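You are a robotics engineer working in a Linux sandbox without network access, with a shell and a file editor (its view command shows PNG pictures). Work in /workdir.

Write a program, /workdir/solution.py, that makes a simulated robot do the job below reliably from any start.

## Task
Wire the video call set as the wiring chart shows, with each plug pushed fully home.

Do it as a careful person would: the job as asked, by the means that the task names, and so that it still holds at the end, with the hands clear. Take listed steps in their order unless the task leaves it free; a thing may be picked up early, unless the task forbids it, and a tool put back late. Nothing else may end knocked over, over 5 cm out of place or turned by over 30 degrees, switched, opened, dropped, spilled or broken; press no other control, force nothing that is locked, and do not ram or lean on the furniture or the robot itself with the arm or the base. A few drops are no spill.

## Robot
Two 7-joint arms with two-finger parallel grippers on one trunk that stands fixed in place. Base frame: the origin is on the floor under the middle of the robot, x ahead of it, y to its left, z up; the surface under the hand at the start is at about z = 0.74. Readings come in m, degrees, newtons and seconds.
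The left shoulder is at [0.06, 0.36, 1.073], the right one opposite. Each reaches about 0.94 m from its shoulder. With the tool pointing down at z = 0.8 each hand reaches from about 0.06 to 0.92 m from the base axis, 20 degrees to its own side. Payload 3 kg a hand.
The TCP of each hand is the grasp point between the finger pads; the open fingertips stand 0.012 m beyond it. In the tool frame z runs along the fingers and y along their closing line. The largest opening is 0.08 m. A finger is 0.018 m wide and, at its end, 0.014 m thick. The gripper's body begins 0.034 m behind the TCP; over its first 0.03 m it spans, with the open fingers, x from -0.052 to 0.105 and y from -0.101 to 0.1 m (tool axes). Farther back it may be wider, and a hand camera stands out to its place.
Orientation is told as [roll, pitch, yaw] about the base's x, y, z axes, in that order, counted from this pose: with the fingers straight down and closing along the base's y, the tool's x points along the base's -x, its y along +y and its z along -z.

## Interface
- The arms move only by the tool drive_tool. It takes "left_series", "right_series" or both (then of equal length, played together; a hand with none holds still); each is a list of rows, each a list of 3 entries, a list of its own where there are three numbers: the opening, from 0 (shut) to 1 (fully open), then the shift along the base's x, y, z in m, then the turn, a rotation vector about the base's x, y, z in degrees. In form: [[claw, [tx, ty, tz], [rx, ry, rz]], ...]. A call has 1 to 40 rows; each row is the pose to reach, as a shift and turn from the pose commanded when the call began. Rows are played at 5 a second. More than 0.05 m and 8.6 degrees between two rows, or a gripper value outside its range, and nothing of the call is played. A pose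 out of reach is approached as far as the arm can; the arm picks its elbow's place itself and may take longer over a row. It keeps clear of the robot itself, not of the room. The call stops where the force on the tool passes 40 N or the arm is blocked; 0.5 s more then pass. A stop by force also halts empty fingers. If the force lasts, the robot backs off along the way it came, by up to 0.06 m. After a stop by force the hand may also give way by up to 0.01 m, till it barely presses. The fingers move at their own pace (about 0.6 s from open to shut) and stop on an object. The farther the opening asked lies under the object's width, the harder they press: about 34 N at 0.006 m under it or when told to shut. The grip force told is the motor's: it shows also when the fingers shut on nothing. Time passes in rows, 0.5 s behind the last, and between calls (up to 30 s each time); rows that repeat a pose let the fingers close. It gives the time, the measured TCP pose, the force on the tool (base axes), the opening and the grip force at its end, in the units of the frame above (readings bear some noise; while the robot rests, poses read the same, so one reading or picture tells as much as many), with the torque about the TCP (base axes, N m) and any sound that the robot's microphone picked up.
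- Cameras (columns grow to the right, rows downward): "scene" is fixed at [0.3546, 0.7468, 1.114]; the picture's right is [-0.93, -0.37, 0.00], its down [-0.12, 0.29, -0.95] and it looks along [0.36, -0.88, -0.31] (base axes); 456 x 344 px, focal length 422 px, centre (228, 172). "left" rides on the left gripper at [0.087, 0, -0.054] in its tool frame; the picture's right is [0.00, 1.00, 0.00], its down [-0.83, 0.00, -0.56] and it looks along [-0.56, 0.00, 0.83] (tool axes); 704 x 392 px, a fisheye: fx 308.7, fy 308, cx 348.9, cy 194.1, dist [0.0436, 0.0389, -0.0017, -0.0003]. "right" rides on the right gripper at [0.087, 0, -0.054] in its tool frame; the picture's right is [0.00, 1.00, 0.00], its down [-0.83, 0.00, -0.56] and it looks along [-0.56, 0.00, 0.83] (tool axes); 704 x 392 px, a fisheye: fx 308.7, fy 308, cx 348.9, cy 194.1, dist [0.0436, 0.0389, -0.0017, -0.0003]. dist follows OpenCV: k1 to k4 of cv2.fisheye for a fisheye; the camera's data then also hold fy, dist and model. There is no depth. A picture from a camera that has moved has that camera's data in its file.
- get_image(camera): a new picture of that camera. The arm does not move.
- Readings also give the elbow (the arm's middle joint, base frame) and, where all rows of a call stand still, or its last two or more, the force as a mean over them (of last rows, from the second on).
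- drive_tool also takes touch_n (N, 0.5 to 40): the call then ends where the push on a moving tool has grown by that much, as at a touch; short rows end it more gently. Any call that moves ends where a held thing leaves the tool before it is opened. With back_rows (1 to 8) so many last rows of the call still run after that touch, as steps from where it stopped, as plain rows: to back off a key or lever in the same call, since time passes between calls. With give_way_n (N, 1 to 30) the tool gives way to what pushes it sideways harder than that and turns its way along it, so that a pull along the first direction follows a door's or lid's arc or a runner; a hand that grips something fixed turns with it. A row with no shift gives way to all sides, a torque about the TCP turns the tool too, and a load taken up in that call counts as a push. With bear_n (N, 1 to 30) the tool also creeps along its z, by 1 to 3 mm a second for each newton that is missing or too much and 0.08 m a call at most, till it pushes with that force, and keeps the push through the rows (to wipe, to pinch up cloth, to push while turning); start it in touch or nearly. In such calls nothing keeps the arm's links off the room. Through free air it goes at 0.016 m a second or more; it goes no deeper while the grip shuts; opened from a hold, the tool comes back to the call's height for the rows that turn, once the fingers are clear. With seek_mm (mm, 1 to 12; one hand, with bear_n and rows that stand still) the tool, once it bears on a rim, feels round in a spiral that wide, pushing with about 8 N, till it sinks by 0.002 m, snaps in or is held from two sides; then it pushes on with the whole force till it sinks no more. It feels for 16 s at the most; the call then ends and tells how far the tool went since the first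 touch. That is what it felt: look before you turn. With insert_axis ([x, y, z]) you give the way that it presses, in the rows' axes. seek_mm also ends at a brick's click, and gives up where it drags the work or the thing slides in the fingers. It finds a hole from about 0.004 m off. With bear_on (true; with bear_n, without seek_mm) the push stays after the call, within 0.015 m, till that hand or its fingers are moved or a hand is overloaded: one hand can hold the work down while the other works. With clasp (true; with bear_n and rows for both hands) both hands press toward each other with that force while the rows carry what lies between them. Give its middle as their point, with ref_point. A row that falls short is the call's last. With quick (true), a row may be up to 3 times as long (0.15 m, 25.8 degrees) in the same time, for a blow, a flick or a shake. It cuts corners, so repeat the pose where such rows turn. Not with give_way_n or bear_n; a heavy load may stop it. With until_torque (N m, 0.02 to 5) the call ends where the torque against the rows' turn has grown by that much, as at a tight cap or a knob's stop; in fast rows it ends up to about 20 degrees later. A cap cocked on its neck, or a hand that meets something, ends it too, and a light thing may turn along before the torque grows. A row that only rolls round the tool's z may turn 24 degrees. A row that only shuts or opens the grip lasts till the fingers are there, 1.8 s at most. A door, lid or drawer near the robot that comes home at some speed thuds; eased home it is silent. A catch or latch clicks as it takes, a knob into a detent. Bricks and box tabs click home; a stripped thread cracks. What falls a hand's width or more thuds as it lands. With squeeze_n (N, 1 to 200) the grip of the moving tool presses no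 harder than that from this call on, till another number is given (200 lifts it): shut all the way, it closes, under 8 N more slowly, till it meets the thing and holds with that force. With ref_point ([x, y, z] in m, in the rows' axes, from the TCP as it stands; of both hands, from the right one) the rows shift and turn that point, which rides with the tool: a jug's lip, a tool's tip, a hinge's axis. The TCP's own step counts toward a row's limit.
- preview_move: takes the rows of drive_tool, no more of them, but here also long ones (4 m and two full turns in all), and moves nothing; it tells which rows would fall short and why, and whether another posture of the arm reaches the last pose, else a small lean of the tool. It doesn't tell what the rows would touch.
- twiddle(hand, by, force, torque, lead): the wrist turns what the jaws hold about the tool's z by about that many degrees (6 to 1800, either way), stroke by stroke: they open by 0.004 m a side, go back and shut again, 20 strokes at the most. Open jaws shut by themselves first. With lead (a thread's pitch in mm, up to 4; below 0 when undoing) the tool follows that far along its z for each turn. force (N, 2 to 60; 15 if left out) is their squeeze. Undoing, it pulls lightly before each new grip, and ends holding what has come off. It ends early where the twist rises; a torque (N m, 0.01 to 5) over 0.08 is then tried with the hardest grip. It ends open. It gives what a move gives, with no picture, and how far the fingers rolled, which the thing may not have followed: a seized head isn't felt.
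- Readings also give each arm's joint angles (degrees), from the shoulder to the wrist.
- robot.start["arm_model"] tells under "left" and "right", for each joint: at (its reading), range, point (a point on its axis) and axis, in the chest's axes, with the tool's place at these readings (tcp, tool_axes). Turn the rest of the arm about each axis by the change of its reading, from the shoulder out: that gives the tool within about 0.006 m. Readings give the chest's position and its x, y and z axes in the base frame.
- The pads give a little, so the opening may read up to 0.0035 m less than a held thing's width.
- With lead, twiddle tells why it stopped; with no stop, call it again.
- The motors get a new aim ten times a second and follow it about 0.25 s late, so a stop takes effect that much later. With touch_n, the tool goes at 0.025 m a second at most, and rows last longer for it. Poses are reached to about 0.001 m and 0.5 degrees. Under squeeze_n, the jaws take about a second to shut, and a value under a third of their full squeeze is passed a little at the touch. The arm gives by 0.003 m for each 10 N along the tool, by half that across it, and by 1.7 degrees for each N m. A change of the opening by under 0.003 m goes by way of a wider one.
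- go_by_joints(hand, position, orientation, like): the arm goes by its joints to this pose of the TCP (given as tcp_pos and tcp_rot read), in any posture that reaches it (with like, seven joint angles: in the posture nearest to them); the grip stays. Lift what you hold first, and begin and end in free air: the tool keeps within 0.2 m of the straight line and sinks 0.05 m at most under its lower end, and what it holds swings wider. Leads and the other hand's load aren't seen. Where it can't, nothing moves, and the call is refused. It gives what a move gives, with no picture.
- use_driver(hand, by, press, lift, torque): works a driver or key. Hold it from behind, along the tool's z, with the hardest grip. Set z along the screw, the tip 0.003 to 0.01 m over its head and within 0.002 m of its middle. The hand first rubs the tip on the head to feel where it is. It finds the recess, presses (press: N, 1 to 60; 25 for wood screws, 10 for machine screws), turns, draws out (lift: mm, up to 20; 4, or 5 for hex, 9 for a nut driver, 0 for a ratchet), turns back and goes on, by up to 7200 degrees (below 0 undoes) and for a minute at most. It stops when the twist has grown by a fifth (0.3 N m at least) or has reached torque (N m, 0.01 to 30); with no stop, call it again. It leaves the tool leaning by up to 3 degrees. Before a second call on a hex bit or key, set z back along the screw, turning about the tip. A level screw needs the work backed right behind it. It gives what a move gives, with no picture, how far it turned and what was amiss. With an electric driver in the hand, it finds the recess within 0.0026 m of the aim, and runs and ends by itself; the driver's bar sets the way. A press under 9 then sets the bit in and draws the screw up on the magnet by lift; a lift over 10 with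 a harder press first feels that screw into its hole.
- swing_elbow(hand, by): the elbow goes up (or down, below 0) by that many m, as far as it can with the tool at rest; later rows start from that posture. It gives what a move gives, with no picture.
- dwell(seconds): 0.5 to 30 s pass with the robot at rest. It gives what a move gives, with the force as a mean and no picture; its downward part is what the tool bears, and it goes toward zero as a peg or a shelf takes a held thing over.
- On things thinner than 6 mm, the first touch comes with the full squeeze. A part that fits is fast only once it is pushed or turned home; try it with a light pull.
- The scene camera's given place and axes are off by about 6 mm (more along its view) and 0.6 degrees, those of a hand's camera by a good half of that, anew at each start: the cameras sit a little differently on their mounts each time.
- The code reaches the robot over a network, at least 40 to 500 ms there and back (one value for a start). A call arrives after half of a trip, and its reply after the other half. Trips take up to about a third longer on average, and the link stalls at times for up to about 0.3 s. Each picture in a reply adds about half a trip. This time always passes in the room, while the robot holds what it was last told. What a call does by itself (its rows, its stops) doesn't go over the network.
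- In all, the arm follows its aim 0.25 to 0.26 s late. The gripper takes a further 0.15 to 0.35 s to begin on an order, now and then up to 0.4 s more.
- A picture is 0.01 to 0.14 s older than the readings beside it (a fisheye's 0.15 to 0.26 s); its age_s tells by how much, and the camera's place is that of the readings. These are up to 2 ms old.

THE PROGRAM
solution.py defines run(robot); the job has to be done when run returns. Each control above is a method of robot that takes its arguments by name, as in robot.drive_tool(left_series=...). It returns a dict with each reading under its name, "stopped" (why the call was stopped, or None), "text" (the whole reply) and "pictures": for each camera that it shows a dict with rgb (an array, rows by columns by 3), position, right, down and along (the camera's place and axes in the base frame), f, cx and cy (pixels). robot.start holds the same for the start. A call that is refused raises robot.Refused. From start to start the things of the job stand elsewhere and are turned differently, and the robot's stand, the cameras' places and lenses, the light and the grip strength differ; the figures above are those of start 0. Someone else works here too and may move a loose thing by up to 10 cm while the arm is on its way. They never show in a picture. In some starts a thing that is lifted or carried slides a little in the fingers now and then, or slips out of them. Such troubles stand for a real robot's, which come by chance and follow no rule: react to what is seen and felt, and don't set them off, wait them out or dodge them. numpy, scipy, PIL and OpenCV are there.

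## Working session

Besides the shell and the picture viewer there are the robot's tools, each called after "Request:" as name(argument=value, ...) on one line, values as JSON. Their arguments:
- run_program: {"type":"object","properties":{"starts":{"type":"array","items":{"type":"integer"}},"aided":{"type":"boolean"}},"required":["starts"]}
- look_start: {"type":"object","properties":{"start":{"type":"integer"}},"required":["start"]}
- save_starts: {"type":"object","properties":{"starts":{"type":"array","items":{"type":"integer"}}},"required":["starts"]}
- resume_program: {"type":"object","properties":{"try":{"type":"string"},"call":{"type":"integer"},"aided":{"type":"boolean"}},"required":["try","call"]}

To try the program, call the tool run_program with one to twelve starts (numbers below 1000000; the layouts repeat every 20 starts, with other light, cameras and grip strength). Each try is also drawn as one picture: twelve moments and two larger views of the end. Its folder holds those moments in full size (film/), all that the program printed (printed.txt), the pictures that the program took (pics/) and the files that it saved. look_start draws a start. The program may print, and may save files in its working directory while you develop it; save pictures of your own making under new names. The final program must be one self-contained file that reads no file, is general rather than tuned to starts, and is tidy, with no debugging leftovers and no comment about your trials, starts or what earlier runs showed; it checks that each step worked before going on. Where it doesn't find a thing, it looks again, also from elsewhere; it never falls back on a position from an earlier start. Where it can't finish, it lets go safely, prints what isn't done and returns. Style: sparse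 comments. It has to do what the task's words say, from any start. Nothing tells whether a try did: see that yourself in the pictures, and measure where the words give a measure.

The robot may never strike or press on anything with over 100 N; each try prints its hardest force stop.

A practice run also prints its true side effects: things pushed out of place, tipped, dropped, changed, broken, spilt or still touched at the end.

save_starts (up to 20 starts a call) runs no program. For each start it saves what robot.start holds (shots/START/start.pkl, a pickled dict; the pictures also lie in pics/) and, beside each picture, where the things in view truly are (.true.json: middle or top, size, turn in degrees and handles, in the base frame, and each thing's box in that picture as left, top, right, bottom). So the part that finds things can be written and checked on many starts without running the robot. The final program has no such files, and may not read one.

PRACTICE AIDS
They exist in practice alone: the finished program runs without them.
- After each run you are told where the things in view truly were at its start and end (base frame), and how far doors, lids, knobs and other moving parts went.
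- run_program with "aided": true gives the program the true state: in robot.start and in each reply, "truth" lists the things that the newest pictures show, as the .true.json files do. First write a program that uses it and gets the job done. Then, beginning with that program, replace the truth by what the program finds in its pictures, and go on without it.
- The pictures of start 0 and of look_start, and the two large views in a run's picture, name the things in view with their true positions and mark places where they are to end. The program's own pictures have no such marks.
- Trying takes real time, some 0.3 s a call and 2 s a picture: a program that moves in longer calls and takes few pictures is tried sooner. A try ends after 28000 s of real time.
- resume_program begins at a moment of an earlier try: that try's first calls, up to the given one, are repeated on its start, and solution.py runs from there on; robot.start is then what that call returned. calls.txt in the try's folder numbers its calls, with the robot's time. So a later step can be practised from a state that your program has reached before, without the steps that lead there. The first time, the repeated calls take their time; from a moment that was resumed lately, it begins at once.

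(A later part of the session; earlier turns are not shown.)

Request:
run_program(starts=[180,181,182,183,184,185,186,187,189,195,196,198])

```text
start 180: the program ran to its end; ended at 1119 s after 567 calls; force stops 0; side effects: none; picture: runs/053_start180/film.png
truly, at the start (base frame, m): black lead middle [0.739, 0.013, 0.743]; black plug middle [0.766, -0.246, 0.746], turned -174.0 degrees; black plug middle [0.713, 0.274, 0.746], turned 6.0 degrees; green lead middle [0.614, 0.022, 0.743]; green plug middle [0.609, -0.242, 0.746], turned 178.0 degrees; green plug middle [0.619, 0.286, 0.746], turned -1.0 degrees; red lead middle [0.677, -0.024, 0.743]; red plug middle [0.676, 0.238, 0.746], turned 0.0 degrees; red plug middle [0.677, -0.285, 0.746], turned -180.0 degrees; yellow lead middle [0.553, -0.117, 0.743]; yellow plug middle [0.586, 0.143, 0.746], turned -8.0 degrees; yellow plug middle [0.533, -0.38, 0.746], turned 177.0 degrees; white lead middle [0.547, 0.009, 0.744]; white plug middle [0.542, 0.266, 0.746], turned -1.0 degrees; white plug middle [0.643, -0.218, 0.747], turned -132.0 degrees
truly, at the end (base frame, m): black lead middle [0.653, 0.238, 0.751]; black plug middle [0.78, 0.118, 0.767], turned -90.0 degrees; black plug middle [0.78, 0.365, 0.766], turned -90.0 degrees; green lead middle [0.658, 0.171, 0.752]; green plug middle [0.783, 0.044, 0.766], turned -90.0 degrees; green plug middle [0.783, 0.247, 0.766], turned -90.0 degrees; red lead middle [0.66, -0.141, 0.751]; red plug middle [0.78, -0.028, 0.767], turned -90.0 degrees; red plug middle [0.78, -0.185, 0.766], turned -90.0 degrees; yellow lead middle [0.653, -0.183, 0.751]; yellow plug middle [0.782, -0.064, 0.766], turned -90.0 degrees; yellow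 plug middle [0.782, -0.269, 0.766], turned -90.0 degrees; white lead middle [0.66, -0.246, 0.754]; white plug middle [0.781, -0.1, 0.766], turned -89.0 degrees; white plug middle [0.781, -0.395, 0.766], turned -90.0 degrees
Setback: the fingers met something beside the black lead
Setback: the fingers met something beside the black lead
Setback: the fingers met something beside the black lead
Setback: the fingers met something beside the white lead
All five leads are wired as the chart shows.

start 181: the program ran to its end; ended at 1326 s after 650 calls; force stops 0; side effects: none; picture: runs/053_start181/film.png
truly, at the start (base frame, m): black lead middle [0.658, 0.163, 0.743]; black plug middle [0.663, -0.098, 0.746], turned -179.0 degrees; black plug middle [0.652, 0.425, 0.746], turned 1.0 degrees; green lead middle [0.584, 0.097, 0.743]; green plug middle [0.581, -0.167, 0.746], turned 179.0 degrees; green plug middle [0.588, 0.361, 0.746], turned -1.0 degrees; red lead middle [0.73, -0.209, 0.743]; red plug middle [0.72, 0.052, 0.746], turned 2.0 degrees; red plug middle [0.739, -0.471, 0.746], turned -178.0 degrees; yellow lead middle [0.609, -0.1, 0.743]; yellow plug middle [0.647, 0.161, 0.746], turned -8.0 degrees; yellow plug middle [0.57, -0.36, 0.746], turned 172.0 degrees; white lead middle [0.54, -0.005, 0.743]; white plug middle [0.528, 0.256, 0.746], turned 2.0 degrees; white plug middle [0.551, -0.267, 0.746], turned -178.0 degrees
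truly, at the end (base frame, m): black lead middle [0.603, 0.233, 0.75]; black plug middle [0.73, 0.118, 0.766], turned -90.0 degrees; black plug middle [0.731, 0.365, 0.766], turned -90.0 degrees; green lead middle [0.605, 0.165, 0.752]; green plug middle [0.733, 0.044, 0.766], turned -90.0 degrees; green plug middle [0.733, 0.247, 0.766], turned -90.0 degrees; red lead middle [0.679, -0.163, 0.754]; red plug middle [0.73, -0.028, 0.767], turned 90.0 degrees; red plug middle [0.73, -0.185, 0.766], turned -90.0 degrees; yellow lead middle [0.632, -0.168, 0.758]; yellow plug middle [0.732, -0.065, 0.767], turned -88.0 degrees; yellow plug middle [0.732, -0.269, 0.766], turned -90.0 degrees; white lead middle [0.626, -0.248, 0.754]; white plug middle [0.731, -0.1, 0.767], turned -90.0 degrees; white plug middle [0.731, -0.395, 0.766], turned -90.0 degrees
Setback: stopped in row 8 (right hand): the held thing left the tool; the commanded pose is now the measured one
Setback: the fingers did not close on the yellow lead alone
Setback: the fingers did not close on the yellow lead alone
All five leads are wired as the chart shows.

start 182: the program ran to its end; ended at 964 s after 454 calls; force stops 0; side effects: none; picture: runs/053_start182/film.png
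truly, at the start (base frame, m): black lead middle [0.733, 0.067, 0.743]; black plug middle [0.727, -0.194, 0.746], turned 179.0 degrees; black plug middle [0.738, 0.329, 0.746], turned -1.0 degrees; green lead middle [0.689, 0.197, 0.743]; green plug middle [0.641, -0.062, 0.746], turned 169.0 degrees; green plug middle [0.738, 0.456, 0.746], turned -11.0 degrees; red lead middle [0.684, -0.14, 0.743]; red plug middle [0.699, 0.121, 0.746], turned -3.0 degrees; red plug middle [0.669, -0.401, 0.746], turned 177.0 degrees; yellow lead middle [0.616, -0.107, 0.743]; yellow plug middle [0.598, 0.155, 0.746], turned 4.0 degrees; yellow plug middle [0.634, -0.37, 0.746], turned -176.0 degrees; white lead middle [0.522, 0.003, 0.743]; white plug middle [0.531, 0.265, 0.746], turned -2.0 degrees; white plug middle [0.513, -0.259, 0.746], turned 178.0 degrees
truly, at the end (base frame, m): black lead middle [0.653, 0.236, 0.751]; black plug middle [0.78, 0.118, 0.767], turned -90.0 degrees; black plug middle [0.78, 0.365, 0.766], turned -90.0 degrees; green lead middle [0.655, 0.168, 0.752]; green plug middle [0.783, 0.044, 0.766], turned -90.0 degrees; green plug middle [0.783, 0.247, 0.766], turned -90.0 degrees; red lead middle [0.664, -0.139, 0.755]; red plug middle [0.78, -0.028, 0.766], turned -90.0 degrees; red plug middle [0.78, -0.185, 0.766], turned -89.0 degrees; yellow lead middle [0.655, -0.156, 0.752]; yellow plug middle [0.782, -0.064, 0.766], turned -90.0 degrees; yellow plug middle [0.782, -0.269, 0.766], turned -90.0 degrees; white lead middle [0.662, -0.248, 0.751]; white plug middle [0.781, -0.1, 0.766], turned -90.0 degrees; white plug middle [0.78, -0.395, 0.767], turned -90.0 degrees
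All five leads are wired as the chart shows.

start 183: the program ran to its end; ended at 1174 s after 596 calls; force stops 0; side effects: none; picture: runs/053_start183/film.png
truly, at the start (base frame, m): black lead middle [0.668, 0.253, 0.743]; black plug middle [0.648, -0.007, 0.746], turned 171.0 degrees; black plug middle [0.678, 0.515, 0.746], turned -2.0 degrees; green lead middle [0.631, 0.155, 0.743]; green plug middle [0.692, -0.102, 0.746], turned -168.0 degrees; green plug middle [0.57, 0.412, 0.746], turned 13.0 degrees; red lead middle [0.676, -0.011, 0.743]; red plug middle [0.714, 0.247, 0.746], turned -9.0 degrees; red plug middle [0.633, -0.27, 0.746], turned 171.0 degrees; yellow lead middle [0.516, 0.067, 0.743]; yellow plug middle [0.525, 0.33, 0.746], turned -2.0 degrees; yellow plug middle [0.507, -0.196, 0.746], turned 178.0 degrees; white lead middle [0.575, -0.038, 0.743]; white plug middle [0.577, 0.224, 0.746], turned 0.0 degrees; white plug middle [0.573, -0.3, 0.746], turned 180.0 degrees
truly, at the end (base frame, m): black lead middle [0.608, 0.357, 0.75]; black plug middle [0.73, 0.218, 0.767], turned -89.0 degrees; black plug middle [0.73, 0.465, 0.766], turned -90.0 degrees; green lead middle [0.644, 0.212, 0.753]; green plug middle [0.733, 0.144, 0.766], turned -92.0 degrees; green plug middle [0.733, 0.347, 0.766], turned -90.0 degrees; red lead middle [0.606, -0.038, 0.749]; red plug middle [0.73, 0.072, 0.766], turned -90.0 degrees; red plug middle [0.73, -0.085, 0.766], turned -89.0 degrees; yellow lead middle [0.637, -0.004, 0.752]; yellow plug middle [0.732, 0.035, 0.766], turned -89.0 degrees; yellow plug middle [0.732, -0.169, 0.766], turned -90.0 degrees; white lead middle [0.611, -0.145, 0.753]; white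 plug middle [0.731, 0.0, 0.765], turned -90.0 degrees; white plug middle [0.73, -0.295, 0.767], turned -90.0 degrees
Setback: the fingers met something beside the green lead
Setback: the fingers met something beside the black lead
Setback: the fingers met something beside the black lead
All five leads are wired as the chart shows.

start 184: the program ran to its end; ended at 1073 s after 551 calls; force stops 0; side effects: none; picture: runs/053_start184/film.png
truly, at the start (base frame, m): black lead middle [0.712, 0.124, 0.743]; black plug middle [0.708, -0.137, 0.746], turned 180.0 degrees; black plug middle [0.715, 0.386, 0.746], turned -1.0 degrees; green lead middle [0.66, 0.048, 0.743]; green plug middle [0.704, -0.209, 0.746], turned -162.0 degrees; green plug middle [0.649, 0.311, 0.746], turned 5.0 degrees; red lead middle [0.671, -0.068, 0.744]; red plug middle [0.616, 0.188, 0.746], turned 10.0 degrees; red plug middle [0.725, -0.323, 0.746], turned -167.0 degrees; yellow lead middle [0.6, -0.204, 0.744]; yellow plug middle [0.508, 0.038, 0.747], turned 28.0 degrees; yellow plug middle [0.618, -0.462, 0.746], turned 177.0 degrees; white lead middle [0.578, -0.124, 0.743]; white plug middle [0.578, 0.138, 0.746], turned 0.0 degrees; white plug middle [0.58, -0.386, 0.746], turned -180.0 degrees
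truly, at the end (base frame, m): black lead middle [0.671, 0.171, 0.758]; black plug middle [0.73, 0.118, 0.766], turned -90.0 degrees; black plug middle [0.73, 0.365, 0.766], turned -89.0 degrees; green lead middle [0.602, 0.137, 0.749]; green plug middle [0.733, 0.044, 0.766], turned -89.0 degrees; green plug middle [0.733, 0.247, 0.766], turned -90.0 degrees; red lead middle [0.622, -0.073, 0.752]; red plug middle [0.73, -0.028, 0.766], turned -91.0 degrees; red plug middle [0.73, -0.185, 0.766], turned -90.0 degrees; yellow lead middle [0.675, -0.089, 0.762]; yellow plug middle [0.732, -0.064, 0.766], turned -90.0 degrees; yellow plug middle [0.732, -0.268, 0.766], turned -91.0 degrees; white lead middle [0.619, -0.224, 0.753]; white plug middle [0.731, -0.1, 0.766], turned -90.0 degrees; white plug middle [0.731, -0.395, 0.765], turned -90.0 degrees
All five leads are wired as the chart shows.

start 185: the program ran to its end; ended at 1344 s after 635 calls; force stops 0; side effects: none; picture: runs/053_start185/film.png
truly, at the start (base frame, m): black lead middle [0.71, 0.012, 0.743]; black plug middle [0.768, -0.231, 0.75], turned -144.0 degrees; black plug middle [0.702, 0.27, 0.746], turned 9.0 degrees; green lead middle [0.729, 0.161, 0.743]; green plug middle [0.754, -0.102, 0.746], turned -175.0 degrees; green plug middle [0.706, 0.424, 0.746], turned 5.0 degrees; red lead middle [0.737, -0.167, 0.745]; red plug middle [0.663, 0.078, 0.746], turned 25.0 degrees; red plug middle [0.752, -0.423, 0.746], turned -174.0 degrees; yellow lead middle [0.699, -0.229, 0.744]; yellow plug middle [0.76, 0.027, 0.747], turned -17.0 degrees; yellow plug middle [0.638, -0.485, 0.746], turned 167.0 degrees; white lead middle [0.526, -0.109, 0.743];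 white plug middle [0.52, 0.152, 0.746], turned 1.0 degrees; white plug middle [0.531, -0.371, 0.746], turned -179.0 degrees
truly, at the end (base frame, m): black lead middle [0.653, 0.179, 0.75]; black plug middle [0.78, 0.068, 0.766], turned -90.0 degrees; black plug middle [0.78, 0.315, 0.766], turned -90.0 degrees; green lead middle [0.673, 0.139, 0.75]; green plug middle [0.783, -0.006, 0.766], turned -90.0 degrees; green plug middle [0.783, 0.197, 0.766], turned -90.0 degrees; red lead middle [0.662, -0.191, 0.751]; red plug middle [0.781, -0.078, 0.766], turned -90.0 degrees; red plug middle [0.78, -0.235, 0.766], turned -90.0 degrees; yellow lead middle [0.656, -0.212, 0.751]; yellow plug middle [0.782, -0.114, 0.766], turned -90.0 degrees; yellow plug middle [0.782, -0.319, 0.766], turned -90.0 degrees; white lead middle [0.66, -0.302, 0.752]; white plug middle [0.781, -0.15, 0.765], turned -90.0 degrees; white plug middle [0.781, -0.445, 0.765], turned -90.0 degrees
All five leads are wired as the chart shows.

start 186: the program ran to its end; ended at 1265 s after 642 calls; force stops 0; side effects: none; picture: runs/053_start186/film.png
truly, at the start (base frame, m): black lead middle [0.662, -0.101, 0.743]; black plug middle [0.714, -0.358, 0.746], turned -168.0 degrees; black plug middle [0.621, 0.157, 0.746], turned 6.0 degrees; green lead middle [0.596, 0.024, 0.743]; green plug middle [0.572, -0.239, 0.746], turned 176.0 degrees; green plug middle [0.62, 0.287, 0.746], turned -5.0 degrees; red lead middle [0.579, -0.109, 0.745]; red plug middle [0.558, 0.146, 0.746], turned -10.0 degrees; red plug middle [0.648, -0.359, 0.746], turned -166.0 degrees; yellow lead middle [0.615, -0.231, 0.745]; yellow plug middle [0.651, 0.024, 0.748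], turned -18.0 degrees; yellow plug middle [0.601, -0.491, 0.746], turned 173.0 degrees; white lead middle [0.472, -0.153, 0.743]; white plug middle [0.468, 0.108, 0.746], turned 1.0 degrees; white plug middle [0.476, -0.415, 0.746], turned -179.0 degrees; wiring chart middle [0.982, -0.024, 0.896], turned -95.0 degrees
truly, at the end (base frame, m): black lead middle [0.603, 0.136, 0.75]; black plug middle [0.73, 0.018, 0.766], turned -90.0 degrees; black plug middle [0.73, 0.265, 0.765], turned -90.0 degrees; green lead middle [0.605, 0.066, 0.751]; green plug middle [0.733, -0.056, 0.766], turned -90.0 degrees; green plug middle [0.733, 0.147, 0.765], turned -90.0 degrees; red lead middle [0.608, -0.245, 0.753]; red plug middle [0.73, -0.128, 0.766], turned -90.0 degrees; red plug middle [0.731, -0.285, 0.766], turned -90.0 degrees; yellow lead middle [0.604, -0.268, 0.75]; yellow plug middle [0.733, -0.164, 0.766], turned -90.0 degrees; yellow plug middle [0.733, -0.369, 0.766], turned -90.0 degrees; white lead middle [0.61, -0.344, 0.754]; white plug middle [0.73, -0.2, 0.767], turned -90.0 degrees; white plug middle [0.731, -0.495, 0.766], turned -90.0 degrees
Setback: the fingers met something beside the red lead
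All five leads are wired as the chart shows.

start 187: the program ran to its end; ended at 1025 s after 469 calls; force stops 0; side effects: none; picture: runs/053_start187/film.png
truly, at the start (base frame, m): black lead middle [0.667, 0.017, 0.743]; black plug middle [0.668, -0.24, 0.746], turned 167.0 degrees; black plug middle [0.631, 0.274, 0.746], turned 2.0 degrees; green lead middle [0.594, 0.037, 0.743]; green plug middle [0.599, -0.227, 0.746], turned -179.0 degrees; green plug middle [0.589, 0.301, 0.746], turned 1.0 degrees; red lead middle [0.629, -0.112, 0.743]; red plug middle [0.604, 0.147, 0.746], turned 2.0 degrees; red plug middle [0.655, -0.371, 0.746], turned -179.0 degrees; yellow lead middle [0.573, -0.208, 0.743]; yellow plug middle [0.563, 0.055, 0.746], turned 2.0 degrees; yellow plug middle [0.583, -0.471, 0.746], turned -178.0 degrees; white lead middle [0.524, -0.044, 0.743]; white plug middle [0.549, 0.216, 0.746], turned -5.0 degrees; white plug middle [0.499, -0.305, 0.746], turned 175.0 degrees
truly, at the end (base frame, m): black lead middle [0.603, 0.187, 0.751]; black plug middle [0.73, 0.068, 0.767], turned -90.0 degrees; black plug middle [0.73, 0.315, 0.766], turned -90.0 degrees; green lead middle [0.613, 0.126, 0.752]; green plug middle [0.733, -0.006, 0.766], turned -90.0 degrees; green plug middle [0.733, 0.197, 0.766], turned -90.0 degrees; red lead middle [0.613, -0.199, 0.753]; red plug middle [0.73, -0.078, 0.767], turned -90.0 degrees; red plug middle [0.73, -0.235, 0.766], turned -90.0 degrees; yellow lead middle [0.605, -0.217, 0.752]; yellow plug middle [0.732, -0.114, 0.767], turned -90.0 degrees; yellow plug middle [0.732, -0.319, 0.766], turned -90.0 degrees; white lead middle [0.611, -0.295, 0.754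]; white plug middle [0.731, -0.15, 0.767], turned -90.0 degrees; white plug middle [0.731, -0.445, 0.766], turned -90.0 degrees
All five leads are wired as the chart shows.

start 189: the program ran to its end; ended at 1268 s after 602 calls; force stops 0; side effects: none; picture: runs/053_start189/film.png
truly, at the start (base frame, m): black lead middle [0.659, 0.025, 0.744]; black plug middle [0.682, -0.233, 0.746], turned -172.0 degrees; black plug middle [0.641, 0.284, 0.746], turned 3.0 degrees; green lead middle [0.583, 0.084, 0.743]; green plug middle [0.585, -0.18, 0.746], turned -179.0 degrees; green plug middle [0.58, 0.348, 0.746], turned 1.0 degrees; red lead middle [0.669, -0.021, 0.745]; red plug middle [0.707, 0.236, 0.746], turned -10.0 degrees; red plug middle [0.619, -0.276, 0.746], turned 161.0 degrees; yellow lead middle [0.562, -0.18, 0.743]; yellow plug middle [0.52, 0.08, 0.746], turned 9.0 degrees; yellow plug middle [0.604, -0.44, 0.746], turned -171.0 degrees; white lead middle [0.477, -0.025, 0.743]; white plug middle [0.485, 0.236, 0.746], turned -2.0 degrees; white plug middle [0.468, -0.287, 0.746], turned 178.0 degrees
truly, at the end (base frame, m): black lead middle [0.603, 0.237, 0.75]; black plug middle [0.73, 0.118, 0.766], turned -90.0 degrees; black plug middle [0.73, 0.365, 0.766], turned -90.0 degrees; green lead middle [0.616, 0.117, 0.751]; green plug middle [0.733, 0.044, 0.766], turned -89.0 degrees; green plug middle [0.733, 0.247, 0.766], turned -90.0 degrees; red lead middle [0.637, -0.109, 0.754]; red plug middle [0.731, -0.028, 0.766], turned -90.0 degrees; red plug middle [0.73, -0.185, 0.766], turned -90.0 degrees; yellow lead middle [0.603, -0.178, 0.752]; yellow plug middle [0.732, -0.064, 0.766], turned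 -90.0 degrees; yellow plug middle [0.732, -0.269, 0.766], turned -90.0 degrees; white lead middle [0.61, -0.245, 0.752]; white plug middle [0.731, -0.1, 0.767], turned -90.0 degrees; white plug middle [0.731, -0.395, 0.766], turned -90.0 degrees
Setback: the red plug is no longer where it was seen
All five leads are wired as the chart shows.

start 195: the program ran to its end; ended at 1362 s after 572 calls; force stops 1, the hardest at 40 N; side effects: none; picture: runs/053_start195/film.png
truly, at the start (base frame, m): black lead middle [0.643, 0.08, 0.743]; black plug middle [0.62, -0.18, 0.746], turned 172.0 degrees; black plug middle [0.654, 0.342, 0.746], turned -2.0 degrees; green lead middle [0.516, 0.158, 0.743]; green plug middle [0.532, -0.105, 0.746], turned -175.0 degrees; green plug middle [0.501, 0.421, 0.746], turned 2.0 degrees; red lead middle [0.648, -0.072, 0.743]; red plug middle [0.67, 0.188, 0.746], turned -5.0 degrees; red plug middle [0.625, -0.334, 0.746], turned 173.0 degrees; yellow lead middle [0.493, 0.018, 0.743]; yellow plug middle [0.476, 0.28, 0.746], turned 10.0 degrees; yellow plug middle [0.491, -0.245, 0.746], turned 180.0 degrees; white lead middle [0.467, 0.006, 0.744]; white plug middle [0.429, 0.255, 0.746], turned -5.0 degrees; white plug middle [0.537, -0.242, 0.746], turned -171.0 degrees
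truly, at the end (base frame, m): black lead middle [0.556, 0.323, 0.751]; black plug middle [0.68, 0.218, 0.766], turned -90.0 degrees; black plug middle [0.68, 0.465, 0.766], turned -90.0 degrees; green lead middle [0.564, 0.284, 0.75]; green plug middle [0.683, 0.144, 0.766], turned -90.0 degrees; green plug middle [0.683, 0.347, 0.765], turned -90.0 degrees; red lead middle [0.549, -0.002, 0.754]; red plug middle [0.68, 0.072, 0.767], turned -90.0 degrees; red plug middle [0.68, -0.085, 0.765], turned -90.0 degrees; yellow lead middle [0.557, -0.052, 0.753]; yellow plug middle [0.682, 0.036, 0.766], turned -90.0 degrees; yellow plug middle [0.682, -0.169, 0.766], turned -90.0 degrees; white lead middle [0.581, -0.157, 0.751]; white plug middle [0.681, 0.0, 0.766], turned -90.0 degrees; white plug middle [0.681, -0.295, 0.766], turned -90.0 degrees
Setback: the fingers did not close on the red lead alone
All five leads are wired as the chart shows.

start 196: the program ran to its end; ended at 1181 s after 530 calls; force stops 0; side effects: none; picture: runs/053_start196/film.png
truly, at the start (base frame, m): black lead middle [0.728, 0.034, 0.743]; black plug middle [0.72, -0.227, 0.746], turned 178.0 degrees; black plug middle [0.736, 0.295, 0.746], turned -2.0 degrees; green lead middle [0.605, 0.043, 0.743]; green plug middle [0.637, -0.218, 0.746], turned -171.0 degrees; green plug middle [0.556, 0.3, 0.746], turned 10.0 degrees; red lead middle [0.699, -0.232, 0.743]; red plug middle [0.679, 0.029, 0.746], turned 4.0 degrees; red plug middle [0.718, -0.493, 0.746], turned -176.0 degrees; yellow lead middle [0.564, -0.175, 0.743]; yellow plug middle [0.596, 0.084, 0.747], turned -16.0 degrees; yellow plug middle [0.551, -0.437, 0.746], turned 174.0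 degrees; white lead middle [0.586, 0.023, 0.745]; white plug middle [0.614, 0.282, 0.746], turned -3.0 degrees; white plug middle [0.548, -0.236, 0.747], turned 169.0 degrees
truly, at the end (base frame, m): black lead middle [0.653, 0.185, 0.75]; black plug middle [0.78, 0.068, 0.766], turned -90.0 degrees; black plug middle [0.78, 0.315, 0.766], turned -90.0 degrees; green lead middle [0.682, 0.057, 0.756]; green plug middle [0.783, -0.006, 0.766], turned -90.0 degrees; green plug middle [0.783, 0.197, 0.766], turned -90.0 degrees; red lead middle [0.703, -0.191, 0.754]; red plug middle [0.781, -0.078, 0.766], turned 90.0 degrees; red plug middle [0.78, -0.235, 0.766], turned -89.0 degrees; yellow lead middle [0.661, -0.238, 0.754]; yellow plug middle [0.782, -0.114, 0.766], turned -89.0 degrees; yellow plug middle [0.782, -0.319, 0.766], turned -90.0 degrees; white lead middle [0.687, -0.28, 0.758]; white plug middle [0.781, -0.15, 0.767], turned -89.0 degrees; white plug middle [0.781, -0.445, 0.766], turned -90.0 degrees
Setback: the fingers met something beside the red lead
All five leads are wired as the chart shows.

start 198: the program ran to its end; ended at 1176 s after 534 calls; force stops 0; side effects: none; picture: runs/053_start198/film.png
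truly, at the start (base frame, m): black lead middle [0.656, 0.147, 0.743]; black plug middle [0.668, -0.114, 0.746], turned -177.0 degrees; black plug middle [0.643, 0.409, 0.746], turned 3.0 degrees; green lead middle [0.579, 0.14, 0.743]; green plug middle [0.552, -0.122, 0.746], turned 174.0 degrees; green plug middle [0.606, 0.403, 0.746], turned -6.0 degrees; red lead middle [0.601, -0.024, 0.744]; red plug middle [0.577, 0.237, 0.746], turned 7.0 degrees; red plug middle [0.616, -0.285, 0.746], turned -177.0 degrees; yellow lead middle [0.501, -0.004, 0.743]; yellow plug middle [0.474, 0.258, 0.746], turned 6.0 degrees; yellow plug middle [0.527, -0.266, 0.746], turned -174.0 degrees; white lead middle [0.427, -0.074, 0.743]; white plug middle [0.426, 0.187, 0.746], turned 0.0 degrees; white plug middle [0.427, -0.336, 0.746], turned -180.0 degrees
truly, at the end (base frame, m): black lead middle [0.558, 0.273, 0.751]; black plug middle [0.68, 0.168, 0.766], turned -90.0 degrees; black plug middle [0.68, 0.415, 0.767], turned -90.0 degrees; green lead middle [0.563, 0.23, 0.752]; green plug middle [0.683, 0.094, 0.766], turned -90.0 degrees; green plug middle [0.683, 0.297, 0.766], turned -91.0 degrees; red lead middle [0.558, -0.087, 0.753]; red plug middle [0.68, 0.022, 0.766], turned -90.0 degrees; red plug middle [0.68, -0.135, 0.766], turned -90.0 degrees; yellow lead middle [0.552, -0.126, 0.75]; yellow plug middle [0.682, -0.015, 0.767], turned -89.0 degrees; yellow plug middle [0.682, -0.219, 0.766], turned -90.0 degrees; white lead middle [0.561, -0.195, 0.753]; white plug middle [0.681, -0.05, 0.766], turned -90.0 degrees; white plug middle [0.681, -0.345, 0.765], turned -90.0 degrees
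Setback: the fingers met something beside the green lead
All five leads are wired as the chart shows.
```

```bash
cd /workdir && md5sum solution.py sol_final4.py && python3 -m py_compile solution.py && echo compiled && wc -l solution.py && grep -nE "open\(|np\.load|imread|imwrite|pickle|truth" solution.py; grep -nE -i "chart" solution.py | head
```

```text
9fcdcea07645e491d2fc52dbeae73ccf  solution.py
9fcdcea07645e491d2fc52dbeae73ccf  sol_final4.py
compiled
1386 solution.py
1:"""Wire the video call set as its wiring chart shows.
18:CHART = {
25:COLOURS = list(CHART)
26:WIRED = {name for pair in CHART.values() for name in pair}
54:    (0.110, -0.400, 0.400, 0.320),    # chart
750:            for name in plugged.intersection(CHART[other]):
939:    return next(colour for colour in CHART if name in CHART[colour])
943:    return int(np.sign(SOCKETS[CHART[colour][1]].y))
991:        return [seated(self.bench, colour, name) for name in CHART[colour] if name in self.plugged]
1009:        stubborn = any(self.tries[plug.colour, name] > 2 for name in set(CHART[plug.colour]) - self.plugged)
```

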